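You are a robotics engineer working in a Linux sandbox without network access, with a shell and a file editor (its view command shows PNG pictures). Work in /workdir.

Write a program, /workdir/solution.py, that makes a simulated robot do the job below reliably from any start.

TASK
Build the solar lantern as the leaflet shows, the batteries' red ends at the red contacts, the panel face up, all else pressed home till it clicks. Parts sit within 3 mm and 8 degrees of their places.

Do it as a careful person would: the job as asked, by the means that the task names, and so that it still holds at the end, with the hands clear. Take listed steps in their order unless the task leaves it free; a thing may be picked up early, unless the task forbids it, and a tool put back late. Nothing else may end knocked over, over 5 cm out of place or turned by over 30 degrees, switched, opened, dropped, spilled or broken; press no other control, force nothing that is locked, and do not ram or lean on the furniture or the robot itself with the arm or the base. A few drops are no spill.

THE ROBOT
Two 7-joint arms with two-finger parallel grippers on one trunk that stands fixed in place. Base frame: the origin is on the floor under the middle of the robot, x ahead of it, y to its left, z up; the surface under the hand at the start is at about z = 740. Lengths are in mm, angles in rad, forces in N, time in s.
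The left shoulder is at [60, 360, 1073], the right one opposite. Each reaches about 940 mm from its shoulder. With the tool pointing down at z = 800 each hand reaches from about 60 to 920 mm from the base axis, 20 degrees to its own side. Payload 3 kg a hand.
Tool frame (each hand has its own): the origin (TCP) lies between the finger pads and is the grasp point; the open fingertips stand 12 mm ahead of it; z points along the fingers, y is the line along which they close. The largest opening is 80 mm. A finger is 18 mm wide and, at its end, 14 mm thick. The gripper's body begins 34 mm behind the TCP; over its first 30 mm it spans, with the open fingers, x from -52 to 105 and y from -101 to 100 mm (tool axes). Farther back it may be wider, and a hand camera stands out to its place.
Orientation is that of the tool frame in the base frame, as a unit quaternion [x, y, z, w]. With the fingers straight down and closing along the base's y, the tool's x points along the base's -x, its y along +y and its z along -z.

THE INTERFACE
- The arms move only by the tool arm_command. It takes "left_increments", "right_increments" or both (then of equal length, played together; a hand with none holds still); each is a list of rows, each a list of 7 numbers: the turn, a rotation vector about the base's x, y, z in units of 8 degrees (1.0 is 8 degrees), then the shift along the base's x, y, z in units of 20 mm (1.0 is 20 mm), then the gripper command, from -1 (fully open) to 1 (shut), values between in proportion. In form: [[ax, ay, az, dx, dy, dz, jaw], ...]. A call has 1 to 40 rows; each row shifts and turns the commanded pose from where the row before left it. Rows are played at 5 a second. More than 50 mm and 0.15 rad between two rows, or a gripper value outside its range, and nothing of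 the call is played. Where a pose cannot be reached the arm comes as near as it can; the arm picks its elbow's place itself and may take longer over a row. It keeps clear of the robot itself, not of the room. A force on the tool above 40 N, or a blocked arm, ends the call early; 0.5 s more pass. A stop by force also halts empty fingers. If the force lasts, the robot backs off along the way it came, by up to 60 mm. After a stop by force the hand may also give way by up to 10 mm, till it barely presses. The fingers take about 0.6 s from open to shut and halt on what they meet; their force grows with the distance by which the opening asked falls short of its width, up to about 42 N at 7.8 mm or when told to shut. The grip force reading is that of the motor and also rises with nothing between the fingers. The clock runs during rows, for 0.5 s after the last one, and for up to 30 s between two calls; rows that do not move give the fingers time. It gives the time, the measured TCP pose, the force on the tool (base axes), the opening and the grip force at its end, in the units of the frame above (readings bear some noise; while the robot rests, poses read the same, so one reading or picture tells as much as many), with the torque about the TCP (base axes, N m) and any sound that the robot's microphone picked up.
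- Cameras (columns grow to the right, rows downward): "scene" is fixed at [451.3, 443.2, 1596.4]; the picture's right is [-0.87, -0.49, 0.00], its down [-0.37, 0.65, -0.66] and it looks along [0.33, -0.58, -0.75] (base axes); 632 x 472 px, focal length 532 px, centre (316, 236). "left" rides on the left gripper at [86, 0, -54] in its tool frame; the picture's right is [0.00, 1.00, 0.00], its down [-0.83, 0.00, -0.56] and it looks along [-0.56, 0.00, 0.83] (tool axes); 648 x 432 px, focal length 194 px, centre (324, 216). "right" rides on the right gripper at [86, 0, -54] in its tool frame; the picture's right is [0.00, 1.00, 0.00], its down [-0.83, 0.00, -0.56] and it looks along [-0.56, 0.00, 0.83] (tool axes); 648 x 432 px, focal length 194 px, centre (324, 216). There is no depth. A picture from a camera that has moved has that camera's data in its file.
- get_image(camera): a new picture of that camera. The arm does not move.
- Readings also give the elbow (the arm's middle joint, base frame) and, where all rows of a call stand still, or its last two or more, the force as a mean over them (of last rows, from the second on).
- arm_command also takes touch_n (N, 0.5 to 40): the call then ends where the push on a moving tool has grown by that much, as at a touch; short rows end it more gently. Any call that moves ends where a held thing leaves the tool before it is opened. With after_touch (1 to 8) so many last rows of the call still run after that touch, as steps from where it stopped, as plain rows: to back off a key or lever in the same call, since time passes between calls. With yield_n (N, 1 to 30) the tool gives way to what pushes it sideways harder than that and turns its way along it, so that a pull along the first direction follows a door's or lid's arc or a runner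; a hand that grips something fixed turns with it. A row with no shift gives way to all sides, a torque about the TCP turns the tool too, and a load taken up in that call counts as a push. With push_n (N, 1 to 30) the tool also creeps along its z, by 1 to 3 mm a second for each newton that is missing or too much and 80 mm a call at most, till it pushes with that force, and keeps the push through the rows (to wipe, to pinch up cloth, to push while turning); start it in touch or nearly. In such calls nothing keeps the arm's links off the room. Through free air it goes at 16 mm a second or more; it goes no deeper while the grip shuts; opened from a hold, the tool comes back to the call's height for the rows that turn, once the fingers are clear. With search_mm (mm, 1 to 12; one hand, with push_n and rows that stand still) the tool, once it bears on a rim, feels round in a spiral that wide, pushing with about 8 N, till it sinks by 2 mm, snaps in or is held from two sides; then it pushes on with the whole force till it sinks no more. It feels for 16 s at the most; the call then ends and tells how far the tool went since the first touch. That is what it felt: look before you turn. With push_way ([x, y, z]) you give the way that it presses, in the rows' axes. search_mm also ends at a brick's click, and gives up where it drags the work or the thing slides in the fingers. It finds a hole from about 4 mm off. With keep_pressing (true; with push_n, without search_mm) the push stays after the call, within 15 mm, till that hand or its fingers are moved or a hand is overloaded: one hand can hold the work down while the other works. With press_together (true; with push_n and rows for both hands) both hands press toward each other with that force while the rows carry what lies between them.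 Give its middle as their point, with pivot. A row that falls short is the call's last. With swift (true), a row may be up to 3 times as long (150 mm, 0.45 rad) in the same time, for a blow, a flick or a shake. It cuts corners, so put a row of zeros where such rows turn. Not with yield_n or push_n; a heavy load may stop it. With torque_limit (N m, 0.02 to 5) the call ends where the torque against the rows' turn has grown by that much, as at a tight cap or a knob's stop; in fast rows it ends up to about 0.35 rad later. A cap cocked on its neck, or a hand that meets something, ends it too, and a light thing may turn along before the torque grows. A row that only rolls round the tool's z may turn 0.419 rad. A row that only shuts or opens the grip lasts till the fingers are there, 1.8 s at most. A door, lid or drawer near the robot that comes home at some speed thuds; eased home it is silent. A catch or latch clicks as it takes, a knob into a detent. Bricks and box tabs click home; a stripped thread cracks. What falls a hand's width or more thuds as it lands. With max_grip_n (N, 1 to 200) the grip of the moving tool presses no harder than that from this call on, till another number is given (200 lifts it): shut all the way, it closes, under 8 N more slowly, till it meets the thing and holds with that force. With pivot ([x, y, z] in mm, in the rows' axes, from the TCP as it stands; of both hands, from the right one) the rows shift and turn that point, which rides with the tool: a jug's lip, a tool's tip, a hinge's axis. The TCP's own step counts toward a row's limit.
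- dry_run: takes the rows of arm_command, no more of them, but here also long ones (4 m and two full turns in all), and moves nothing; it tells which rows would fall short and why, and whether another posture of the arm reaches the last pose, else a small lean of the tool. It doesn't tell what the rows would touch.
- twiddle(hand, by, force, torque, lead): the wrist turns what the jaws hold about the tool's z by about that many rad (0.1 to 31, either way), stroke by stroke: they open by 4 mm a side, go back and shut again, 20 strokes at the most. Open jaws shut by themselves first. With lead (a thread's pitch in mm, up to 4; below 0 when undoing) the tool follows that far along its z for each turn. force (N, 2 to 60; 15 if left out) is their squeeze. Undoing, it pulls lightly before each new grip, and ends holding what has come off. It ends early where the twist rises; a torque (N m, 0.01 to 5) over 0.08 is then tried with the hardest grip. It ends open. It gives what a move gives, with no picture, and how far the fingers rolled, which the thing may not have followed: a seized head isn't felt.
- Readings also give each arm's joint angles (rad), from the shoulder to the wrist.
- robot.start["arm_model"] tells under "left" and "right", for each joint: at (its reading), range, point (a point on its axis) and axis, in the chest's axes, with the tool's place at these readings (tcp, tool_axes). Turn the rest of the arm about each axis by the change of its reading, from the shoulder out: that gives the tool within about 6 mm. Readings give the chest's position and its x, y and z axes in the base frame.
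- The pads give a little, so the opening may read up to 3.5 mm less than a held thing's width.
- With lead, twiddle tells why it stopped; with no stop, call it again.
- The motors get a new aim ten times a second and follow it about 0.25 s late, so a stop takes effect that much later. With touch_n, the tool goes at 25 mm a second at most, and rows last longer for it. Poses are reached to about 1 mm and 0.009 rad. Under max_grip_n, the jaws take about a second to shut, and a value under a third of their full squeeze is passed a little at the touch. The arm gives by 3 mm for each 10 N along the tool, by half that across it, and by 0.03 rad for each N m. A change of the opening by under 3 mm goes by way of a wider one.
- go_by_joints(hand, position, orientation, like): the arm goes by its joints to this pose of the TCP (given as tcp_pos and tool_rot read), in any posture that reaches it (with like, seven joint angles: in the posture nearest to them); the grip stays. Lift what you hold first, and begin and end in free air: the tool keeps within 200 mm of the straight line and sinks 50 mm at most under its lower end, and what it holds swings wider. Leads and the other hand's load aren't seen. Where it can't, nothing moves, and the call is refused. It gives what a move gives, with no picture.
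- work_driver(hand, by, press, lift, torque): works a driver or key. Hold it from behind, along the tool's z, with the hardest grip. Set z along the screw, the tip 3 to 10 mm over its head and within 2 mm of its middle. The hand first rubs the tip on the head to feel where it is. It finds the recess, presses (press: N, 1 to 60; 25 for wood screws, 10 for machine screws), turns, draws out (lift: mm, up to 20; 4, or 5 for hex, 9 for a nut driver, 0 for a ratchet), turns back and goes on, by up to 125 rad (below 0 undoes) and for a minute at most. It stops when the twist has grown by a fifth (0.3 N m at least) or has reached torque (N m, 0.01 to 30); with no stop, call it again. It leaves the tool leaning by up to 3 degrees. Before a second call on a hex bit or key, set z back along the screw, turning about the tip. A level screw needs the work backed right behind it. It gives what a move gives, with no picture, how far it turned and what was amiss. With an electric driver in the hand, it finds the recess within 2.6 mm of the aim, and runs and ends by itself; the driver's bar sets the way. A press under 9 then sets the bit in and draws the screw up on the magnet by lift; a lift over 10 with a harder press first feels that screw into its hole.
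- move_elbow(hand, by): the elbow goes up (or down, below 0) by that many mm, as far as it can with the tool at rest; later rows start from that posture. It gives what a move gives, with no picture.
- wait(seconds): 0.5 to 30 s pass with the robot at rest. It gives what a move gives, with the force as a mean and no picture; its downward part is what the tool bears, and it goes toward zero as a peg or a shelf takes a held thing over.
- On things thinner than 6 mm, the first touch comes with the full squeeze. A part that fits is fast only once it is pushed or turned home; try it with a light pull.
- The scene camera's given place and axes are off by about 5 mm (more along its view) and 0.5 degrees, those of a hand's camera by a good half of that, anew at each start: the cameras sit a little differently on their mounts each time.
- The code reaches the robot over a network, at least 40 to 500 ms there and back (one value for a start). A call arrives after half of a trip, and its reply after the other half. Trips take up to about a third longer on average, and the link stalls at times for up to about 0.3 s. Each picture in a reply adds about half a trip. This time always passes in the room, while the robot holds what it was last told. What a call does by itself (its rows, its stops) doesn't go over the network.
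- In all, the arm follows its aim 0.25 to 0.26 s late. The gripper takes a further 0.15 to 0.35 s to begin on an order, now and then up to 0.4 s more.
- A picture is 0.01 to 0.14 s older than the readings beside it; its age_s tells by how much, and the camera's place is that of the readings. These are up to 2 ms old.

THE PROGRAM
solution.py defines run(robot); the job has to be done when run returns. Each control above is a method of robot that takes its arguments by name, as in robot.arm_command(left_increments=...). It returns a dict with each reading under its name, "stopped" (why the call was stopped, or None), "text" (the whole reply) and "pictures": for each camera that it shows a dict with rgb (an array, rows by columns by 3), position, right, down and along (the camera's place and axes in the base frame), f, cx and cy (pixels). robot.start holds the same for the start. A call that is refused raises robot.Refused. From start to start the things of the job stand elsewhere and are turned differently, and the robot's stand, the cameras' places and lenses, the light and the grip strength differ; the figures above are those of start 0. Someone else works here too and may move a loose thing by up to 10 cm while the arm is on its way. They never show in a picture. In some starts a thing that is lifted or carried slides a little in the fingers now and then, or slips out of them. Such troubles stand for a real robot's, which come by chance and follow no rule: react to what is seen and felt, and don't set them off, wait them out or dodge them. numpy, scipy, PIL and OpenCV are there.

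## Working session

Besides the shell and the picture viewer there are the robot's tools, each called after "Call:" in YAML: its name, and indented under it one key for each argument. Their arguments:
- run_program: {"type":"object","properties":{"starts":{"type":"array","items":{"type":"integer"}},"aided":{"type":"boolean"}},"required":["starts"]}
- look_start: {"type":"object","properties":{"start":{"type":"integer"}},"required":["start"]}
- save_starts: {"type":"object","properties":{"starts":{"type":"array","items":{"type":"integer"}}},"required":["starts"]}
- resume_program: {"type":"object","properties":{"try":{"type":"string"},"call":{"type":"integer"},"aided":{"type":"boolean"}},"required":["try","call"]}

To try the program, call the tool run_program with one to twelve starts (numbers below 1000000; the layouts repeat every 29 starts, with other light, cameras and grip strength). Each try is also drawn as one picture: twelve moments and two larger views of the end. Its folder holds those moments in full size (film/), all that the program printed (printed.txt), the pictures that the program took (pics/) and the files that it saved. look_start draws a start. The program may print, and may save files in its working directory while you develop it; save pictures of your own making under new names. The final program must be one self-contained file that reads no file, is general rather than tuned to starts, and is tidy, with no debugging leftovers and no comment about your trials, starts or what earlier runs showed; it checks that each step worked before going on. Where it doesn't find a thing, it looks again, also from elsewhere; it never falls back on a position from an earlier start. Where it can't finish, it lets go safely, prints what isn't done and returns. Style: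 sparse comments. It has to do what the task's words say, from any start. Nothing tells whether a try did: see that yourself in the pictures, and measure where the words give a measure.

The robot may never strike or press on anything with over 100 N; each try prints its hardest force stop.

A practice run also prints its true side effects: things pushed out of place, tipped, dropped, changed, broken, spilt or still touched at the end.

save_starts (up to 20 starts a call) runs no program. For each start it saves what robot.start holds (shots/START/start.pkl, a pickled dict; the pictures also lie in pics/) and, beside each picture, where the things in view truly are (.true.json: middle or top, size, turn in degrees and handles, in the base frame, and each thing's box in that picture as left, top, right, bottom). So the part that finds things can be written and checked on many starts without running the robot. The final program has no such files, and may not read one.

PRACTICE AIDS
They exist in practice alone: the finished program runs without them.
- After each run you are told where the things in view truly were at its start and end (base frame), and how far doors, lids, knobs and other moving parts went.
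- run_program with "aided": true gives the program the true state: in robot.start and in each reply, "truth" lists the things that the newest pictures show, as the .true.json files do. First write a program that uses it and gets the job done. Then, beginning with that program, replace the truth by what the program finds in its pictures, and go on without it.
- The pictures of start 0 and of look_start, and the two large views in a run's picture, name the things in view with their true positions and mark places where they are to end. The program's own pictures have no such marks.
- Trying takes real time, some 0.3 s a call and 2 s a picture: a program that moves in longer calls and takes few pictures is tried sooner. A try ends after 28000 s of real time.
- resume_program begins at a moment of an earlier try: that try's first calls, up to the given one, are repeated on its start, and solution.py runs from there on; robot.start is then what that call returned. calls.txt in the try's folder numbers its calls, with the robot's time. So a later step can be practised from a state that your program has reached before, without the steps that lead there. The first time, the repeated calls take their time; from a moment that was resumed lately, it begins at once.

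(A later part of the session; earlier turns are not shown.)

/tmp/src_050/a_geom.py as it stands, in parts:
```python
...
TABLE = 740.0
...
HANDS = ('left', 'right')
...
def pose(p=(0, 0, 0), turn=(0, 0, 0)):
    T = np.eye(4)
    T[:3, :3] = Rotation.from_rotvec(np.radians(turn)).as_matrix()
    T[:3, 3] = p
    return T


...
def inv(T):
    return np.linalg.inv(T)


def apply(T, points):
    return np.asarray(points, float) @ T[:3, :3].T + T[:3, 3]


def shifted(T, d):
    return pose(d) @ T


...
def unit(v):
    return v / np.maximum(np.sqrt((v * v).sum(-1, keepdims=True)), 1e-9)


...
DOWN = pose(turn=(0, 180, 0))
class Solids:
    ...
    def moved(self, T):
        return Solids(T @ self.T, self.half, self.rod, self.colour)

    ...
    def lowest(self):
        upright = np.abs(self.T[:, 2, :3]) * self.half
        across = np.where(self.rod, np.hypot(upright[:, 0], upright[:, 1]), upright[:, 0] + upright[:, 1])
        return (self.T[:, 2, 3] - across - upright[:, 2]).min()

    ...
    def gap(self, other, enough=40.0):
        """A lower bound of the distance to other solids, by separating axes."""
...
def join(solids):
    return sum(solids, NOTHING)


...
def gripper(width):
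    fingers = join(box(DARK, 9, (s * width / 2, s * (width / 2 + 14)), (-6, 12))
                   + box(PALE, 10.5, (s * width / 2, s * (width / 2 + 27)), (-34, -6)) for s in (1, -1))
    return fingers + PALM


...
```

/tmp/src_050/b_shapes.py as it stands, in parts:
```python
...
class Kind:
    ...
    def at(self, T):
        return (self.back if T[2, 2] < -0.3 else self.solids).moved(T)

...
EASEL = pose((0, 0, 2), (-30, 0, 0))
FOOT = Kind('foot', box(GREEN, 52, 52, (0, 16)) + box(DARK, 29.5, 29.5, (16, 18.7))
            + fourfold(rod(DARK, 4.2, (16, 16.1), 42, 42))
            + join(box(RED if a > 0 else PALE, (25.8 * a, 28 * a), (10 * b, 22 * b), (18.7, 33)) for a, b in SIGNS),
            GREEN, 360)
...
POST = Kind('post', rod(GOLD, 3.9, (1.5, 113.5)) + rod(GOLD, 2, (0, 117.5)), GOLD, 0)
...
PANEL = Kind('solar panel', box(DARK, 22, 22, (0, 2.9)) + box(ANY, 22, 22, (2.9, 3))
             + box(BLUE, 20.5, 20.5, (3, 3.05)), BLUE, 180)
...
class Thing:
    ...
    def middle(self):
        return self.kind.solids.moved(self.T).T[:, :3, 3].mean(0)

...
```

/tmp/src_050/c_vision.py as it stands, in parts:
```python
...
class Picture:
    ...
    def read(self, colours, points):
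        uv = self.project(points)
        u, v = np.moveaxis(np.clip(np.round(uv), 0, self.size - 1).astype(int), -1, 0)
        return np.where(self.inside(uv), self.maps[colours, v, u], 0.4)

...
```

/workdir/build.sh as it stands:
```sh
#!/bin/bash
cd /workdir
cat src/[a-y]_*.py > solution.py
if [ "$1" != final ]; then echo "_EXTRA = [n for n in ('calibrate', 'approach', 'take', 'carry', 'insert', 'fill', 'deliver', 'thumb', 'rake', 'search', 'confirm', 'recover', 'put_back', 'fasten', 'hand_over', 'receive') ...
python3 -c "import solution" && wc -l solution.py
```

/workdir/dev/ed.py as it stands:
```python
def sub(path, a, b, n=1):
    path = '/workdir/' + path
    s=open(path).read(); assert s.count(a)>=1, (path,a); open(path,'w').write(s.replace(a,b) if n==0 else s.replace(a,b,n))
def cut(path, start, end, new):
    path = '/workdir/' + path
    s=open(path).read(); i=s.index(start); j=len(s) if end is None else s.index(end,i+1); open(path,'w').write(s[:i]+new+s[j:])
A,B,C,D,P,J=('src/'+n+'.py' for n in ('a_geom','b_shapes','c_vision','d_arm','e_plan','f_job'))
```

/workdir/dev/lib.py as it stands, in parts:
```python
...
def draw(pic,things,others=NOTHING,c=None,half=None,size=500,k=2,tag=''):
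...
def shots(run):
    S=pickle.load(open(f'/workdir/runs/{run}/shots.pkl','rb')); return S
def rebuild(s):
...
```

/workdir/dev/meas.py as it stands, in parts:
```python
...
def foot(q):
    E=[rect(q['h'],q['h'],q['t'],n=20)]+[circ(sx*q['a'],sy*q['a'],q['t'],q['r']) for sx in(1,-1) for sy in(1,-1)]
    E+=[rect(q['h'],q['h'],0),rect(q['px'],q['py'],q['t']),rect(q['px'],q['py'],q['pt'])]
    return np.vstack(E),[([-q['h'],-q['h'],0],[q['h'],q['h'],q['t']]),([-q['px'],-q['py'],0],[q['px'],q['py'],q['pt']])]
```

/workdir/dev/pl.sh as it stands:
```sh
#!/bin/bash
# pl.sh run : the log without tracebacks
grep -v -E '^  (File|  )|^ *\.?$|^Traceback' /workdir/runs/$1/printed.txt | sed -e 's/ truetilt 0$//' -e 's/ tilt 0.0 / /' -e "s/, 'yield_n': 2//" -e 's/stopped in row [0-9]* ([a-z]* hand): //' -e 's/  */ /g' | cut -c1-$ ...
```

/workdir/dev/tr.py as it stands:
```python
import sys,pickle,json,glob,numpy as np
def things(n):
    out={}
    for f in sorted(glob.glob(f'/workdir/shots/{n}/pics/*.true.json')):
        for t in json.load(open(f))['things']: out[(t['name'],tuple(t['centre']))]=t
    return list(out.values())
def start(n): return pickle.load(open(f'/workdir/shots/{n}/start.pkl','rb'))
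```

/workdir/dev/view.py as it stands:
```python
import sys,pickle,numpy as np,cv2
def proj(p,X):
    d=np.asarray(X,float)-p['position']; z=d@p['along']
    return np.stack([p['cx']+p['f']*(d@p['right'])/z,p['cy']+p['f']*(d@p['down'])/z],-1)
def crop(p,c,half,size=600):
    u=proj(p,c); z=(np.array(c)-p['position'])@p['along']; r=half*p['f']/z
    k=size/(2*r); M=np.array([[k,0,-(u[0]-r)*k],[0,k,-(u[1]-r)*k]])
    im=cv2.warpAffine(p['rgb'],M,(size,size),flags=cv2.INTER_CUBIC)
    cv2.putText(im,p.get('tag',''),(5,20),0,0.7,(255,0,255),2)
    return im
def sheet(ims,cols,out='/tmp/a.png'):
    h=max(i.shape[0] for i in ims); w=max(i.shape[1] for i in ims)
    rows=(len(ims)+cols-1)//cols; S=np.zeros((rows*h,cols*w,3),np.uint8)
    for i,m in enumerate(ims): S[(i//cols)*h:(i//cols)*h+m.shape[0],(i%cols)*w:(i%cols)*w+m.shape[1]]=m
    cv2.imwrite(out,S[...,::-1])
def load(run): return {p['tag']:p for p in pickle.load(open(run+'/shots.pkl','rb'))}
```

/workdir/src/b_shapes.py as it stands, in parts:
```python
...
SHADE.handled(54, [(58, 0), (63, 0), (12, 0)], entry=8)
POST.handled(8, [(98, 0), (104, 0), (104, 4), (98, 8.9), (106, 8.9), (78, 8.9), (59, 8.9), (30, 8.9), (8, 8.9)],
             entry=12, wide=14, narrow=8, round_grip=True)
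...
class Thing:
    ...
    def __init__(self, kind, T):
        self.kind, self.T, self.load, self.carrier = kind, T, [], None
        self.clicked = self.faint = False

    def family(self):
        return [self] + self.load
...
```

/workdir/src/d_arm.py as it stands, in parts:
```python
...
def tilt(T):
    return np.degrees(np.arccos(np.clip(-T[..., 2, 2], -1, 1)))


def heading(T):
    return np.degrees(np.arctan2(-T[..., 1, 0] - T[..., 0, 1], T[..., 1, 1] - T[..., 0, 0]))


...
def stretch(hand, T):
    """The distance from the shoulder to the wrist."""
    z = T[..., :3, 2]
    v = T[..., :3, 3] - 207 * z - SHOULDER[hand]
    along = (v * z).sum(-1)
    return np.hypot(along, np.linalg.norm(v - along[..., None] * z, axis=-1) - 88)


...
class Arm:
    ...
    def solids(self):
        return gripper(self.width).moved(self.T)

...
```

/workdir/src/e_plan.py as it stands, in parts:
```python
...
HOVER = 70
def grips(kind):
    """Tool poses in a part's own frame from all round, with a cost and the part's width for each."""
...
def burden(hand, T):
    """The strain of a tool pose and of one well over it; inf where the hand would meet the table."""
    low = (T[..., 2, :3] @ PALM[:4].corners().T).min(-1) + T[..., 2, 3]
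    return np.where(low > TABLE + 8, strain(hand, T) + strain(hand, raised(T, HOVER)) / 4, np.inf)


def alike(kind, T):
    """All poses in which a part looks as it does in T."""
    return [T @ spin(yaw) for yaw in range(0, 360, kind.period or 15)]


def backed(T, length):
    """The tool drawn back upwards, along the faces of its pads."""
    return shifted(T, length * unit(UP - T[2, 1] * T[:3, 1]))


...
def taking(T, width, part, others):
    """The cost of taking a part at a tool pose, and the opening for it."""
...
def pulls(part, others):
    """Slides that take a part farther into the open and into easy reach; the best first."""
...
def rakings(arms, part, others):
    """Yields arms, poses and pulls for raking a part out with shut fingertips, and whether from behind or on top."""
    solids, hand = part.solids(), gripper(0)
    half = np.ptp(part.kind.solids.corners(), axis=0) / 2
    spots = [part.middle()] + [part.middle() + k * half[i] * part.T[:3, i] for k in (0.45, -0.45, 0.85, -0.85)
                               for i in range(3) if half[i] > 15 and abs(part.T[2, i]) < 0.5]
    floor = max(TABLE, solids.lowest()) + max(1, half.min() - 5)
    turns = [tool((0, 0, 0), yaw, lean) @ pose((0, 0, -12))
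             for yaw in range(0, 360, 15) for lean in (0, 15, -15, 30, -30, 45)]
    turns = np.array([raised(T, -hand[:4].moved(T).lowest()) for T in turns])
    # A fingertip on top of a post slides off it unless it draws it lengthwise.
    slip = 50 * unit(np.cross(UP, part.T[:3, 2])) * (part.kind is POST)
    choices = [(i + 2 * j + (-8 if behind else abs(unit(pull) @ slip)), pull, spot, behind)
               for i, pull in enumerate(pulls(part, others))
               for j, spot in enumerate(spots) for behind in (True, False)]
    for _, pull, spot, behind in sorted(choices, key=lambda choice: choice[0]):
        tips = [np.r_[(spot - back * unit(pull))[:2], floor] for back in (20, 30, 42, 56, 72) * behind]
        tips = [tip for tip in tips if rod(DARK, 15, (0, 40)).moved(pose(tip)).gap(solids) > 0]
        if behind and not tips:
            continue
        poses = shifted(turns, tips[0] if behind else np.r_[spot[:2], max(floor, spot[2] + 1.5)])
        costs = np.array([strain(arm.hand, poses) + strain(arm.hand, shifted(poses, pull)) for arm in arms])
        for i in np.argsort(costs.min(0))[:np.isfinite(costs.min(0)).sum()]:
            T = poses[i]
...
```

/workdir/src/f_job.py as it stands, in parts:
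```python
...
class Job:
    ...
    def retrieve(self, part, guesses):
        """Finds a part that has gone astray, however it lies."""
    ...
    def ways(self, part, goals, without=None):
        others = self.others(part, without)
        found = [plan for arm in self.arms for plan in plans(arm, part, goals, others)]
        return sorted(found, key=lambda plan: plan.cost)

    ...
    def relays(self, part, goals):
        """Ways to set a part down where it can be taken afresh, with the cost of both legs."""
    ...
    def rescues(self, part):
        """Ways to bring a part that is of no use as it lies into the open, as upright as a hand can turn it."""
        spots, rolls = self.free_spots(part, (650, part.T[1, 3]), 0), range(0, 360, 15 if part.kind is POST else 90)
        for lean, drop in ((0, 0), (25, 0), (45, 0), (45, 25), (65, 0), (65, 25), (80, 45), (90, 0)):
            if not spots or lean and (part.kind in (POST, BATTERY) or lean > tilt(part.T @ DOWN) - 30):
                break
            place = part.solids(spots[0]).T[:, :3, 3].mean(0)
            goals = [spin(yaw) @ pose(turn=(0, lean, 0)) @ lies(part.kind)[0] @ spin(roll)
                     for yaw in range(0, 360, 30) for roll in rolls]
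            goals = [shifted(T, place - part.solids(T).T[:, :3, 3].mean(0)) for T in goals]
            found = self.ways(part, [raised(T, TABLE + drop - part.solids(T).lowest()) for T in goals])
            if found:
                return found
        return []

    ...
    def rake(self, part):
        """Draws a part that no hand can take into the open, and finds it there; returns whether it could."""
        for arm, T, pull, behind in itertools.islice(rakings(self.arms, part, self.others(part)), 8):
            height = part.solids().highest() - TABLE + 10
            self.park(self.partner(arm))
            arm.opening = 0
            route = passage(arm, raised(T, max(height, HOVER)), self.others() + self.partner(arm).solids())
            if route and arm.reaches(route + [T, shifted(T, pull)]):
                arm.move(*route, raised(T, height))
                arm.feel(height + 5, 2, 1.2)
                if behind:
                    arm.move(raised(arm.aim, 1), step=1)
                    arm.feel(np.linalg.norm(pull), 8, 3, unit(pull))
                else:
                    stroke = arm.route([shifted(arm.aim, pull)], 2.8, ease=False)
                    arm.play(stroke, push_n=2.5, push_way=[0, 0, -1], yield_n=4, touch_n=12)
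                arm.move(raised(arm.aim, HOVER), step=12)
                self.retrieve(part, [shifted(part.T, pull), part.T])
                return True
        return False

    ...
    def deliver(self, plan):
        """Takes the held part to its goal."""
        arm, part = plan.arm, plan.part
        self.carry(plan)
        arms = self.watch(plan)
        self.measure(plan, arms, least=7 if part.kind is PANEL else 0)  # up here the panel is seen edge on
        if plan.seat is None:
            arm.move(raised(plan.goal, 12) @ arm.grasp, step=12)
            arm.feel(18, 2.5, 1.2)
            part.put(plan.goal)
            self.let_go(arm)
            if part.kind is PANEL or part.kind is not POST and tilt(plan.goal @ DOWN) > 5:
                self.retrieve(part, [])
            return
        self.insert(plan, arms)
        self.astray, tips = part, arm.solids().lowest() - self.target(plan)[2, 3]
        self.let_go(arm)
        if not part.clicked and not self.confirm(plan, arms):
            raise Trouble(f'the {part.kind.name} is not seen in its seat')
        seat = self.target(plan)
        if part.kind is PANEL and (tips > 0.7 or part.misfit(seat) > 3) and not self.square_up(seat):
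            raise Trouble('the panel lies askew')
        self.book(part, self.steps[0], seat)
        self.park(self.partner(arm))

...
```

```bash
cd /workdir; cat dev/lib.py | head -60; ./build.sh final
```

```text
import sys,time; sys.path.insert(0,'/workdir/dev')
import glob
for f in sorted(glob.glob('/workdir/src/[a-y]_*.py')): exec(compile(open(f).read(),f,'exec'))
from view import sheet,crop
from tr import *
np.set_printoptions(suppress=True,precision=2,linewidth=200)
NAMES={'lantern foot':FOOT,'lantern solar panel':PANEL,'red-ended battery':BATTERY,'lamp unit':LAMP,'opal shade':SHADE,'corner post':POST,'lantern roof':ROOF,'panel frame':FRAME,'post holder':HOLDER,'parts rest':REST,'leaflet':LEAFLET}
def tool_of(s,h):
    T=pose(s[h+'_tcp_pos']); T[:3,:3]=Rotation.from_quat(s[h+'_tool_rot']).as_matrix(); return T
def picture(cam,shot,s,h):
    p=Picture(cam,shot,np.array(s[h+'_tcp_pos']),join(gripper(s[k+'_grip_width']).moved(tool_of(s,k)) for k in HANDS)[np.arange(18)!=(7 if h=='left' else 16)]); p.rgb=shot['rgb']; return p
def yaw_of(T): return np.degrees(np.arctan2(T[1,0],T[0,0]))
def draw(pic,things,others=NOTHING,c=None,half=None,size=500,k=2,tag=''):
    if c is None: o=np.zeros(2); im=cv2.resize(pic.rgb,None,fx=k,fy=k,interpolation=cv2.INTER_CUBIC); sh=.5
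    else:
        u=pic.project(np.array(c)[None])[0]; r=half*pic.f/apply(inv(pic.T),c)[2]; k=size/2/r; o=u-r; sh=0
        im=cv2.warpAffine(pic.rgb,np.array([[k,0,-o[0]*k],[0,k,-o[1]*k]]),(size,size),flags=cv2.INTER_CUBIC)
    for t in things:
        P,uv,n,_=clear_edges(t.solids(),pic,others+join(x.solids() for x in things if x is not t))
        for q in (uv+sh-o)*k-sh: cv2.circle(im,(int(q[0]*16),int(q[1]*16)),16,(255,0,255),-1,cv2.LINE_AA,4)
    cv2.putText(im,tag,(5,20),0,0.6,(255,0,255),2)
    return im
KINDS={k.name:k for k in NAMES.values()}
def shots(run):
    S=pickle.load(open(f'/workdir/runs/{run}/shots.pkl','rb')); return S
def rebuild(s):
    s=dict(s); s['rgb']=cv2.imdecode(s['rgb'],cv2.IMREAD_UNCHANGED)
    cam=Camera(); cam.tint=s['tint']; p=picture(cam,s,s['state'],s['cam']); cam.fix=s['fix'].copy(); cam.offset=s['offset'].copy(); cam.count=50
    p.robot=gripper(s['state'][s['cam']+'_grip_width']).moved(tool_of(s['state'],s['cam']))[:-2]+join(gripper(s['state'][k+'_grip_width']).moved(tool_of(s['state'],k)) for k in HANDS if k!=s['cam'])
    p.tag=s['tag']; p.truth=s['truth']; p.tool=tool_of(s['state'],s['cam']); p.state=s['state']
    p.things=[Thing(KINDS[n],T.copy()) for n,T,c,h in s['things']]; p.held=None
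    for t,(n,T,c,h) in zip(p.things,s['things']):
        if c is not None: t.ride(p.things[c])
        if h: p.held=t
    return p
def oth(p,*ths):
    out=[t for th in ths for t in th.family()]
    return join(t.kind.solids.moved(t.T) for t in p.things if t not in out)
def near(p,kind,to=None):
    to=p.tool[:3,3] if to is None else to
    return min((t for t in p.things if t.kind is kind),key=lambda t:np.linalg.norm(t.middle()[:2]-to[:2]))
def dims(make,par,groups,free_pose=(1,1,0,0,0,1),radii=(4,3,2,1.5,1.5,1.5),quiet=False):
    """groups: list of [T, [(pic,others),...], free_pose?]; fits par and each T."""
    keys=list(par); par=dict(par)
    for radius in radii:
        S0=make(par); dS=[make({**par,k:par[k]+.01}) for k in keys]; rows=[]; offs=[]; n=len(keys)+6*len(groups)
        for gi,g in enumerate(groups):
            T=g[0]
            for pic,others in g[1]:
                W=S0.moved(T); P,uv,N,_=clear_edges(W,pic,others)
                if not len(P): continue
                q=np.einsum('mji,mnj->mni',W.T[:,:3,:3],P[None]-W.T[:,None,:3,3])/W.half[:,None]
                aq=np.abs(q); srt=np.sort(aq,2)
                rad=np.hypot(q[...,0],q[...,1])
                e=np.where(W.rod[:,None],np.abs(rad-1)+np.maximum(aq[...,2]-1,0)*5,np.abs(srt[...,2]-1)+np.abs(srt[...,1]-1))
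                own=e.argmin(0); qq=q[own,np.arange(len(P))]
                off,st=find_edges(pic,uv,N,radius)
                c=apply(inv(pic.T),P); gg=np.c_[N,-(N*c[:,:2]).sum(1)/c[:,2]]*pic.f/c[:,2:]; way=gg@pic.T[:3,:3].T
                J=np.zeros((len(P),n))
                for k,S in enumerate(dS):
1935 solution.py
```

```bash
cd /workdir; export OMP_NUM_THREADS=1; cat > /tmp/t1.py <<'E'
exec(open('/workdir/dev/lib.py').read())
S=shots('057_start87'); p=rebuild(S[76])
class FA:
    def __init__(s,h): s.hand=h
job=Job.__new__(Job); job.things=p.things; job.arms=[FA(h) for h in HANDS]; job.foot=next(t for t in p.things if t.kind is FOOT)
post=[t for t in p.things if t.kind is POST and not t.carrier][0]
print('post ends',apply(post.T,[(0,0,0),(0,0,118)]))
for t in p.things: print(t.kind.name,t.middle(), t.carrier and t.carrier.kind.name)
others=job.others(post)
grasps,costs,widths=grips(POST); picks=post.T@grasps
for hand in HANDS:
    b=burden(hand,picks); ok=np.isfinite(b); print(hand,'burden ok',ok.sum())
    ok2=ok&(np.abs(picks[:,2,1])<0.75)&(picks[:,2,3]>TABLE+5); print('  keep',ok2.sum())
    res=[]
    for i in np.nonzero(ok2)[0]:
        c=taking(picks[i],8,post,others)
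        if np.isfinite(c[0]): res.append((c[0]+b[i],i))
    print('  takeable',len(res))
    for c,i in sorted(res)[:14]:
        T=picks[i]; print('   ',round(c,1),'at',T[:3,3],'height on post',round(apply(inv(post.T),T[:3,3]+8.9*T[:3,2])[2]),'tilt',round(tilt(T)),'head',round(heading(T)),'y',T[:3,1],'stretch',round(stretch(hand,T)))
t0=time.time(); print('rescues',len(job.rescues(post)),time.time()-t0)
from view import sheet
ims=[draw(rebuild(S[i]),[post],others,c=post.middle(),half=110,size=450) for i in range(71,75)]
cv2.imwrite('/tmp/v.png',np.vstack([np.hstack(ims[:2]),np.hstack(ims[2:])])[...,::-1])
E
python3 /tmp/t1.py
```

```text
post ends [[ 841.88 -203.37  739.63]
 [ 831.68  -93.33  780.99]]
leaflet [992.46  43.68 873.07] None
foot [786.   -80.52 759.32] None
parts rest [605.39  70.03 747.75] None
battery [801.6  -79.51 767.03] foot
battery [773.42 -89.79 767.03] foot
solar panel [598.44  -0.12 757.47] parts rest
shade [786.02 -80.52 833.03] foot
lamp unit [786.   -80.52 787.03] foot
roof [ 646.23 -275.79  756.71] None
panel frame [ 606.82 -406.74  751.5 ] None
post holder [ 856.7  -332.06  752.5 ] None
post [ 760.95 -134.37  802.16] foot
post [811.07 -26.67 802.15] foot
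post [ 836.86 -149.17  760.  ] None
post [ 839.86 -105.58  802.14] foot
left burden ok 0
  keep 0
  takeable 0
right burden ok 226
  keep 226
  takeable 0
rescues 0 0.327103853225708
```

View /tmp/v.png

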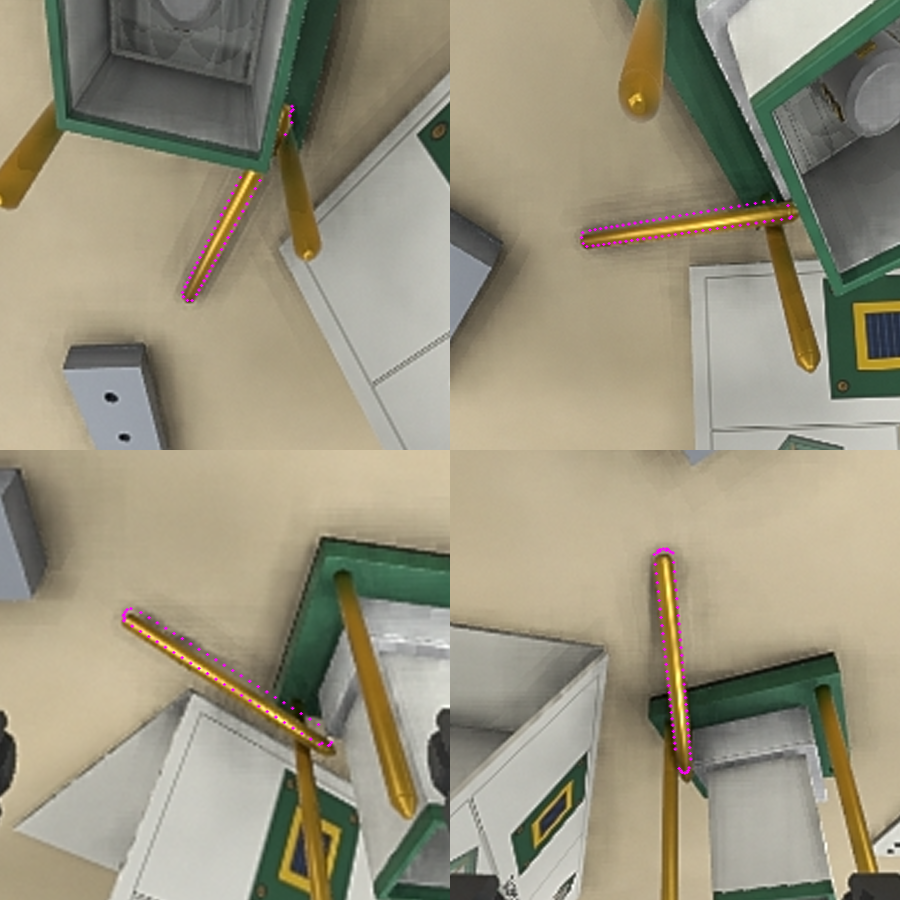

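```bash
cd /workdir; export OMP_NUM_THREADS=1; cat > /tmp/t1.py <<'E'
exec(open('/workdir/dev/lib.py').read())
S=shots('057_start87'); p=rebuild(S[76])
class FA:
    def __init__(s,h): s.hand=h
job=Job.__new__(Job); job.things=p.things; job.arms=[FA(h) for h in HANDS]; job.foot=next(t for t in p.things if t.kind is FOOT)
post=[t for t in p.things if t.kind is POST and not t.carrier][0]
print('leaflet corner',apply(p.things[0].T@EASEL,[(210,0,0),(210,0,100),(-210,0,0)]))
others=job.others(post)
grasps,costs,widths=grips(POST); picks=post.T@grasps
hand='right'
b=burden(hand,picks); ok=np.isfinite(b)
rows=[]
for i in np.nonzero(ok)[0]:
    T=picks[i]; h=gripper(14)
    fingers,palm=(join(part.moved(backed(T,dz)) for dz in (0,15,35,HOVER)) for part in (h[:4],h[4:]))
    g={t.kind.name+str(k):palm.gap(t.kind.at(t.T),25) for k,t in enumerate(p.things) if t is not post}
    w=min(g,key=g.get)
    rows.append((-min(g[w]-5,fingers.lowest()-TABLE-.6,fingers.gap(others,8)-.6),round(apply(inv(post.T),T[:3,3]+8.9*T[:3,2])[2]),round(tilt(T)),round(heading(T)),round(stretch(hand,T)),w,round(g[w],1),round(fingers.lowest()-TABLE,1),round(fingers.gap(others,8),1),np.round(T[:3,2],2)))
for r in sorted(rows,key=lambda r:r[0])[:25]: print(*r[1:])
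E
python3 /tmp/t1.py
```

```text
leaflet corner [[ 874.73 -146.91  742.  ]
 [ 923.76 -156.73  828.6 ]
 [ 957.27  264.91  742.  ]]
30 18 91 671 leaflet0 3.8 0.3 8 [ 0.24  0.19 -0.95]
30 21 92 670 post holder10 3.6 -0.3 8 [ 0.24  0.28 -0.93]
30 34 -86 672 post holder10 2.5 -2.1 8 [ 0.21  0.52 -0.83]
59 43 -85 676 leaflet0 2.3 7.1 8 [ 0.19  0.66 -0.73]
30 16 91 674 leaflet0 -0.2 1.0 8 [ 0.24  0.11 -0.96]
30 30 -87 671 shade6 -0.6 -1.6 8 [ 0.22  0.44 -0.87]
59 39 -85 673 shade6 -1.0 7.6 8 [ 0.2   0.59 -0.78]
78 53 -83 683 leaflet0 -1.4 13.1 4.7 [ 0.16  0.78 -0.61]
8 14 90 675 leaflet0 7.0 -5.9 8 [ 0.25  0.02 -0.97]
59 25 93 670 leaflet0 -1.9 9.2 8 [ 0.23  0.36 -0.9 ]
8 15 89 679 leaflet0 1.7 -6.3 8 [ 0.25 -0.07 -0.97]
78 48 -84 678 leaflet0 -2.1 13.4 4.7 [ 0.17  0.72 -0.67]
8 16 91 673 leaflet0 12.3 -6.7 8 [ 0.24  0.11 -0.96]
78 43 -85 675 leaflet0 -2.6 13.8 4.7 [ 0.19  0.66 -0.73]
8 18 -89 671 post14 -2.8 -7.4 8 [ 0.24  0.19 -0.95]
8 18 91 671 post holder10 5.7 -7.4 8 [ 0.24  0.19 -0.95]
8 21 -88 670 post14 1.1 -8.1 8 [ 0.24  0.28 -0.93]
8 21 92 670 post holder10 -4.1 -8.1 8 [ 0.24  0.28 -0.93]
8 17 89 683 leaflet0 -4.1 -7.0 8 [ 0.24 -0.15 -0.96]
30 14 90 676 leaflet0 -4.4 1.8 8 [ 0.25  0.02 -0.97]
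59 21 92 671 post11 -5.4 9.8 8 [ 0.24  0.28 -0.93]
78 39 -85 673 shade6 -5.5 14.2 4.7 [ 0.2   0.59 -0.78]
78 34 94 671 post11 -6.1 14.7 4.6 [ 0.21  0.52 -0.83]
59 30 93 670 post holder10 -6.3 8.6 8 [ 0.22  0.44 -0.87]
30 25 93 670 post holder10 -6.3 -1.0 8 [ 0.23  0.36 -0.9 ]
```

```bash
cd /workdir; export OMP_NUM_THREADS=1; cat > /tmp/e1.py <<'E'
exec(open('dev/ed.py').read())
cut(P, "    # A fingertip on top of a post slides off", "    for _, pull, spot, behind in sorted(", """    choices = [(i + 2 * j - 8 * behind + 12 * sum(unit(pull) @ way > 0.95 for way in part.futile), pull, spot, behind)
               for i, pull in enumerate(pulls(part, others))
               for j, spot in enumerate(spots) for behind in (True, False)]
""")
sub(B, """        self.clicked = self.faint = False
""", """        self.clicked = self.faint = False
        self.futile = []  # ways in which raking has not moved it
""")
sub(J, """        for arm, T, pull, behind in itertools.islice(rakings(self.arms, part, self.others(part)), 8):
""", """        if len(part.futile) >= 24:
            return False
        before = part.middle()
        for arm, T, pull, behind in itertools.islice(rakings(self.arms, part, self.others(part)), 8):
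""")
sub(J, """                self.retrieve(part, [shifted(part.T, pull), part.T])
""", """                self.retrieve(part, [shifted(part.T, pull), part.T])
                part.futile = part.futile + [unit(pull)] if np.linalg.norm(part.middle() - before) < 6 else []
""")
E
python3 /tmp/e1.py; awk 'length>120 {print FILENAME": "FNR}' src/*.py
cat > /tmp/t1.py <<'E'
exec(open('/workdir/dev/lib.py').read())
S=shots('057_start87')
class FA:
    def __init__(s,h): s.hand=h
old=list(POST.bites)
for n in (76,80,88,100,112,124):
  p=rebuild(S[n])
  job=Job.__new__(Job); job.things=p.things; job.arms=[FA(h) for h in HANDS]; job.foot=next(t for t in p.things if t.kind is FOOT)
  post=[t for t in p.things if t.kind is POST and not t.carrier][0]
  others=job.others(post); out=[]
  for h in (19,30,37,44,51):
    POST.bites=[(h,8.9,0,8)]
    grasps,costs,widths=grips(POST); picks=post.T@grasps
    b=burden('right',picks); out.append((h,sum(np.isfinite(taking(picks[i],8,post,others)[0]) for i in np.nonzero(np.isfinite(b))[0])))
  print(n,apply(post.T,[(0,0,0),(0,0,118)]).round().tolist(),out)
POST.bites=old
p=rebuild(S[76]); job.things=p.things; post=[t for t in p.things if t.kind is POST and not t.carrier][0]
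for k in range(12):
    t0=time.time(); arm,T,pull,behind=next(rakings(job.arms,post,job.others(post))); post.futile.append(unit(pull))
    print(k,T[:3,3].round(),pull.round(),behind,round(tilt(T)),round(time.time()-t0,1))
E
python3 /tmp/t1.py
```

```text
76 [[842.0, -203.0, 740.0], [832.0, -93.0, 781.0]] [(19, np.int64(0)), (30, np.int64(0)), (37, np.int64(0)), (44, np.int64(0)), (51, np.int64(1))]
80 [[840.0, -203.0, 740.0], [832.0, -93.0, 781.0]] [(19, np.int64(0)), (30, np.int64(0)), (37, np.int64(0)), (44, np.int64(1)), (51, np.int64(1))]
88 [[837.0, -204.0, 740.0], [832.0, -94.0, 781.0]] [(19, np.int64(0)), (30, np.int64(1)), (37, np.int64(0)), (44, np.int64(1)), (51, np.int64(2))]
100 [[834.0, -206.0, 740.0], [832.0, -95.0, 781.0]] [(19, np.int64(0)), (30, np.int64(1)), (37, np.int64(0)), (44, np.int64(0)), (51, np.int64(1))]
112 [[832.0, -206.0, 741.0], [832.0, -95.0, 780.0]] [(19, np.int64(1)), (30, np.int64(1)), (37, np.int64(0)), (44, np.int64(1)), (51, np.int64(2))]
124 [[831.0, -206.0, 741.0], [833.0, -94.0, 779.0]] [(19, np.int64(0)), (30, np.int64(1)), (37, np.int64(1)), (44, np.int64(1)), (51, np.int64(1))]
0 [ 840. -199.  758.] [-18. -30.   0.] False 15 0.7
1 [ 840. -199.  758.] [ -0. -35.   0.] False 15 0.5
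2 [ 840. -199.  758.] [-18. -30.   0.] False 15 0.6
3 [ 840. -199.  758.] [ -0. -35.   0.] False 15 0.5
4 [ 840. -199.  758.] [-18. -30.   0.] False 15 0.6
5 [ 840. -199.  758.] [ -0. -35.   0.] False 15 0.5
6 [ 840. -199.  758.] [-18. -30.   0.] False 15 0.6
7 [ 840. -199.  758.] [ -0. -35.   0.] False 15 0.5
8 [ 840. -199.  758.] [-18. -30.   0.] False 15 0.6
9 [ 840. -199.  758.] [ -0. -35.   0.] False 15 0.5
10 [ 840. -199.  758.] [-18. -30.   0.] False 15 0.6
11 [ 840. -199.  758.] [ -0. -35.   0.] False 15 0.5
```

```bash
cd /workdir; export OMP_NUM_THREADS=1; cat > /tmp/e1.py <<'E'
exec(open('dev/ed.py').read())
sub(B, """[(98, 0), (104, 0), (104, 4), (98, 8.9), (106, 8.9), (78, 8.9), (59, 8.9), (30, 8.9), (8, 8.9)],""",
       """[(98, 0), (104, 0), (104, 4)] + [(z, 8.9) for z in (98, 106, 78, 59, 30, 8, 50, 68, 40, 88, 19)],""")
sub(J, "for lean, drop in ((0, 0), (25, 0), (45, 0),", "for lean, drop in ((0, 0), (0, 7), (25, 0), (45, 0),")
sub(J, """            if part.kind is PANEL or part.kind is not POST and tilt(plan.goal @ DOWN) > 5:
""", """            tipped = part.kind is not POST and tilt(plan.goal @ DOWN) > 5
            if tipped or part.kind is PANEL or part.solids().lowest() > TABLE + 1:
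""")
E
python3 /tmp/e1.py; awk 'length>120 {print FILENAME": "FNR}' src/*.py
cat > /tmp/t1.py <<'E'
exec(open('/workdir/dev/lib.py').read())
S=shots('057_start87')
class FA:
    def __init__(s,h): s.hand=h
for n in (76,80,88,100,112,124):
  p=rebuild(S[n])
  job=Job.__new__(Job); job.things=p.things; job.arms=[FA(h) for h in HANDS]; job.foot=next(t for t in p.things if t.kind is FOOT)
  post=[t for t in p.things if t.kind is POST and not t.carrier][0]
  t0=time.time(); r=job.rescues(post); t1=time.time()
  goals=alike(POST,job.foot.T@pose((-42,-42,4))); w=job.ways(post,goals); t2=time.time(); rl=job.relays(post,goals); t3=time.time()
  print(n,[(round(q.cost,1),round(apply(q.grasp,(0,0,8.9))[2]),round(q.goal[2,3])) for q in r],len(w),len(rl),round(t1-t0,1),round(t2-t1,1),round(t3-t2,1))
E
python3 /tmp/t1.py; grep -n -B2 -A16 "def rescues" src/f_job.py; grep -n -A16 "def deliver" src/f_job.py
```

```text
76 [(np.float64(21.9), 50, 751), (np.float64(22.0), 50, 751), (np.float64(22.1), 50, 751), (np.float64(22.1), 50, 751)] 0 0 1.3 0.2 6.0
80 [(np.float64(20.9), 50, 751), (np.float64(21.1), 50, 751), (np.float64(21.1), 50, 751), (np.float64(21.2), 50, 751)] 0 0 1.7 0.2 7.9
88 [(np.float64(12.9), 30, 751), (np.float64(13.0), 30, 751), (np.float64(13.1), 30, 751), (np.float64(13.1), 30, 751)] 0 0 1.1 0.1 5.7
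100 [(np.float64(9.9), 30, 751), (np.float64(10.0), 30, 751), (np.float64(10.1), 30, 751), (np.float64(10.1), 30, 751)] 0 0 1.0 0.1 5.7
112 [(np.float64(9.8), 30, 751), (np.float64(9.9), 30, 751), (np.float64(10.0), 30, 751), (np.float64(10.1), 30, 751)] 0 0 1.0 0.1 5.5
124 [(np.float64(9.2), 30, 751), (np.float64(9.3), 30, 751), (np.float64(9.4), 30, 751), (np.float64(9.5), 30, 751)] 0 0 0.8 0.1 4.1
267-        return found
268-
269:    def rescues(self, part):
270-        """Ways to bring a part that is of no use as it lies into the open, as upright as a hand can turn it."""
271-        spots, rolls = self.free_spots(part, (650, part.T[1, 3]), 0), range(0, 360, 15 if part.kind is POST else 90)
272-        for lean, drop in ((0, 0), (0, 7), (25, 0), (45, 0), (45, 25), (65, 0), (65, 25), (80, 45), (90, 0)):
273-            if not spots or lean and (part.kind in (POST, BATTERY) or lean > tilt(part.T @ DOWN) - 30):
274-                break
275-            place = part.solids(spots[0]).T[:, :3, 3].mean(0)
276-            goals = [spin(yaw) @ pose(turn=(0, lean, 0)) @ lies(part.kind)[0] @ spin(roll)
277-                     for yaw in range(0, 360, 30) for roll in rolls]
278-            goals = [shifted(T, place - part.solids(T).T[:, :3, 3].mean(0)) for T in goals]
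279-            found = self.ways(part, [raised(T, TABLE + drop - part.solids(T).lowest()) for T in goals])
280-            if found:
281-                return found
282-        return []
283-
284-    def offers(self, part):
285-        """Ways to hold a part that lies upside down out to the other hand."""
561:    def deliver(self, plan):
562-        """Takes the held part to its goal."""
563-        arm, part = plan.arm, plan.part
564-        self.carry(plan)
565-        arms = self.watch(plan)
566-        self.measure(plan, arms, least=7 if part.kind is PANEL else 0)  # up here the panel is seen edge on
567-        if plan.seat is None:
568-            arm.move(raised(plan.goal, 12) @ arm.grasp, step=12)
569-            arm.feel(18, 2.5, 1.2)
570-            part.put(plan.goal)
571-            self.let_go(arm)
572-            tipped = part.kind is not POST and tilt(plan.goal @ DOWN) > 5
573-            if tipped or part.kind is PANEL or part.solids().lowest() > TABLE + 1:
574-                self.retrieve(part, [])
575-            return
576-        self.insert(plan, arms)
577-        self.astray, tips = part, arm.solids().lowest() - self.target(plan)[2, 3]
```

```bash
cd /workdir; cat > /tmp/e1.py <<'E'
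exec(open('dev/ed.py').read())
sub(J, """                self.retrieve(part, [])
            return""", """                self.retrieve(part, [plan.goal] if part.kind is POST else [])
            return""")
E
python3 /tmp/e1.py; python3 dev/mkres.py 057_start87 73; ./build.sh /tmp/x.py
```

```text
call 289
2053 solution.py
```

Call:
resume_program:
  try: "057_start87"
  call: 289
  aided: true

```text
start 87: the program ran to its end; ended at 1017 s after 270 calls; force stops 0; side effects: none; picture: runs/059_start87/film.png
truly, at the start (base frame, mm): lantern foot middle [786.0, -81.0, 756.0], turned -69.0 degrees; lantern solar panel middle [599.0, 0.0, 756.0], turned -95.0 degrees; red-ended battery middle [609.0, 104.0, 753.0], turned -5.0 degrees; red-ended battery middle [605.0, 59.0, 753.0], turned -5.0 degrees; lamp unit middle [734.0, 83.0, 774.0], turned -82.0 degrees; opal shade middle [805.0, 220.0, 776.0], turned -104.0 degrees; corner post middle [824.0, -282.0, 804.0], turned -57.0 degrees; corner post middle [846.0, -315.0, 804.0], turned -57.0 degrees; corner post middle [867.0, -349.0, 804.0], turned -57.0 degrees; corner post middle [889.0, -383.0, 804.0], turned -57.0 degrees; lantern roof middle [646.0, -276.0, 754.0], turned -92.0 degrees; panel frame middle [607.0, -407.0, 748.0], turned -105.0 degrees; parts rest middle [603.0, 44.0, 747.0], turned -95.0 degrees
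truly, at the end (base frame, mm): lantern foot middle [786.0, -81.0, 756.0], turned -69.0 degrees; lantern solar panel middle [786.0, -81.0, 872.0], turned -69.0 degrees; lamp unit middle [786.0, -81.0, 790.0], turned -69.0 degrees; opal shade middle [786.0, -81.0, 818.0], turned -160.0 degrees; corner post middle [840.0, -105.0, 803.0], turned -39.0 degrees; corner post middle [732.0, -56.0, 803.0], turned -55.0 degrees; corner post middle [810.0, -27.0, 803.0], turned -39.0 degrees; corner post middle [762.0, -135.0, 803.0], turned -25.0 degrees; lantern roof middle [786.0, -81.0, 861.0], turned -70.0 degrees; panel frame middle [786.0, -81.0, 869.0], turned -70.0 degrees
                                                                                                                                                                                                                                                                                                                                                                                                                                                                                                                                                                                                                                                                                                                                                                                                                                                                                                                                                                                                                                                                                                                                                                                                                                                                                                                                                                                                                                                                                                                                                                                                                                                                                                                                                                                   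                                                                                                                                                                                                                                                                                                                                                                                                                                                                                                                                                                                                                                                                                                                                                                                                               .
```

```bash
cd /workdir; N=1800 python3 dev/sm.py 059; dev/pl.sh 059_start87 170 | grep -v "hunt\|tumbled" | sed -n '1,/FILLED post/p' | head -50; rm -rf /tmp/src_059; cp -r src /tmp/src_059; ./build.sh final
```

```text
059_start87  tu0.82 h(post a 0.00) FOUND(69.6 [ 0.6 -0.4 -1.8] yaw -0.0 truetilt 68) |POrR t U tu0.68 h(post a 0.80) FOUND(90.0 [ 1.3 0.5 -0.1] yaw 0.0 truetilt 90) U |POl t*P |ROr {DROP #97} !carry the roof slipped out! tu0.91 h(roof a 0.99) FOUND(0.0 [ 0.3 0.4 -1. ] yaw -0.0 truetilt 0) |ROr t C(T,0.92,2.0) [roof ] t6pt* [lamp ] t10 [roof ] t10 [shade] t10 [lamp ] t* U |PVr s0.51 t N(T 0.50) C(T,0.51,1.6) |FRr t C(T,0.92,1.8) [panel] tt* END 1017|552
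[496|21] RETRIEVED post at [ 836.6 -148.4 763.2] yaw 93.8 tilt 69.6 ERR [ 0.6 -0.4 -1.8] yaw -0.0 truetilt 68
[496|40] PLAN post right last=False cost 11.2 lean 22 then 5 tilted 90 to [ 615. -208.1 750.9] call 13
[514|43] pic 4 sure 0.93 post at [ 836.7 -147.5 763.2] yaw 93.9 tilt 69.6 ERR [ 0.7 0.5 -1.8] yaw -0.0 truetilt 68
[517|45] pic 5 sure 0.96 post at [ 837. -145.6 763.2] yaw 93.9 tilt 69.6 ERR [ 1. 2.4 -1.8] yaw -0.0 truetilt 68
[518|48] #19 r {'touch_n': 4} at [836.6, -175.8, 764.6] F [0.7, 0.6, 0.4] w 22.1 
[534|64] watch [(array([ 455.3, -151. , 864.9]), 0, 40)] worker 90
[534|67] pic 8 foot 0.96 at [786. -80.5 756.5] yaw -70.0 ERR [-0. 0.5 0.5] yaw -1.0
[534|67] held 0.92 w 6.9 slid [ 2.2 -0.4 -3.4] [ 0.2 -0.2 0. ] post at [ 615.7 -151.9 805.6] yaw 179.1 tilt 89.8 ERR [0.7 0.1 1.6] yaw 0.0 truetilt 90
[537|75] #31 r {'touch_n': 2.5} at [615.3, -176.2, 753.1] F [-0.7, 0.5, 1.2] w 6.9 touch;
[556|86] UNFOLD left [-0.077, -0.454, -0.087, 2.698, -0.047, 0.897, -0.124]
[577|112] RETRIEVED post at [ 613.3 -148.5 743.9] yaw 83.0 tilt 90.0 ERR [ 1.3 0.5 -0.1] yaw 0.0 truetilt 90
[600|124] UNFOLD right [-0.136, -0.41, -0.178, 2.662, -0.093, 0.883, -0.239]
[600|124] PLAN post left last=True cost 33.4 lean 0 then 90 tilted 0 to [732.1 -55.5 744. ] call 53
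[606|128] pic 13 sure 0.77 post at [ 612.8 -149.4 743.9] yaw 79.2 tilt 90.0 ERR [ 0.8 -0.4 -0.1] yaw 0.0 truetilt 90
[608|130] pic 14 sure 0.73 post at [ 612.8 -150.9 743.9] yaw 73.5 tilt 90.0 ERR [ 0.8 -1.9 -0.1] yaw -0.0 truetilt 90
[609|133] #59 l {'touch_n': 4} at [613.6, -111.2, 755.3] F [0.7, 0.2, 0.2] w 22.2 
[633|161] watch [(array([ 773.4, -208.5, 900.9]), 105, 40)] worker -160
[633|165] pic 17 foot 0.87 at [786.1 -79.9 756.5] yaw -69.7 ERR [0.1 1.1 0.5] yaw -0.7
[633|165] held 0.86 w 6.6 slid [-1. 0.3 0. ] [-0.2 1.8 0.1] post at [733.5 -54.7 943.9] yaw 19.9 tilt 1.8 ERR [ 0.5 0.3 -2.1] yaw 0.0 truetilt 2
[638|174] pic 19 foot 0.85 at [785.4 -82. 756.5] yaw -68.7 ERR [-0.6 -1. 0.5] yaw 0.3
[638|174] held 0.93 w 6.6 slid [ 0.4 0.8 -1.3] [-0.2 1.9 0.2] post at [730.9 -55.8 825.3] yaw 20.0 tilt 0.3 ERR [-0.1 -0.8 -0.7] yaw -0.0
[640|182] #76 l {'touch_n': 3} at [723.7, -59.8, 841.6] F [-0.2, 0.2, -2.6] w 6.6 snap touch; 
[644|186] #77 l {'push_n': 10} at [723.6, -59.8, 841.4] F [-0.6, 1.4, 9.6] w 6.6 
[646|189] #78 l {'push_n': 1} at [723.4, -59.6, 841.5] F [2.2, -2.7, 1.4] w 6.6 
[658|196] FILLED post snaps 8 pops 0
1939 solution.py
```

```bash
cd /workdir; awk 'length>120 {print FNR}' solution.py; grep -n -E "open\(|pickle|truth|_dbg|import |print\(" solution.py; python3 -m pyflakes solution.py 2>&1 | head; python3 - <<'E'
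import re,ast
s=open('solution.py').read(); t=ast.parse(s)
names=set()
for n in ast.walk(t):
    if isinstance(n,(ast.FunctionDef,ast.ClassDef)): names.add(n.name)
    if isinstance(n,ast.Name) and isinstance(n.ctx,ast.Store): names.add(n.id)
    if isinstance(n,ast.Attribute) and isinstance(n.ctx,ast.Store): names.add(n.attr)
    if isinstance(n,ast.arg): names.add(n.arg)
print('used once:',[n for n in names if len(re.findall(r'\b'+n+r'\b',s))<2])
E
grep -n "#" solution.py | grep -v "\-\-\-\-"
```

```text
6:import itertools
8:import cv2
9:import numpy as np
10:from scipy.spatial.transform import Rotation
865:            print('a joint popped open; it will be pressed home again')
1901:                print(f'{mishap}; trying again')
1926:                print(f'Not done: clearing the {arm.hand} hand ({trouble})')
1938:        print(f'Not done: {", ".join(kind.name for kind, _ in job.steps) or "pressing home"} ({trouble})')
python3.13: No module named pyflakes
used once: ['__getitem__', '__add__']
277:        self.futile = []  # ways in which raking has not moved it
411:        colour[(colour == BLUE) & (unit(rays)[:, 2] > -0.35)] = ANY  # glass mirrors the room at a low angle
585:    # The panel's many parallel lines are easily taken for each other, so a far match needs more proof.
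722:            sure -= 0.5  # its back looks just like the lantern's green
926:        # The arm comes to rest a little beside its aim, at random; the aim is known from the mean.
1030:        return np.inf, 0  # the jaws might catch something else with it
1305:        # The nearest post comes last: its seat is the easiest to fill with a post that has fallen.
1771:        self.measure(plan, arms, least=7 if part.kind is PANEL else 0)  # up here the panel is seen edge ongrep: warning: stray \ before -
grep: warning: stray \ before -
grep: warning: stray \ before -
```

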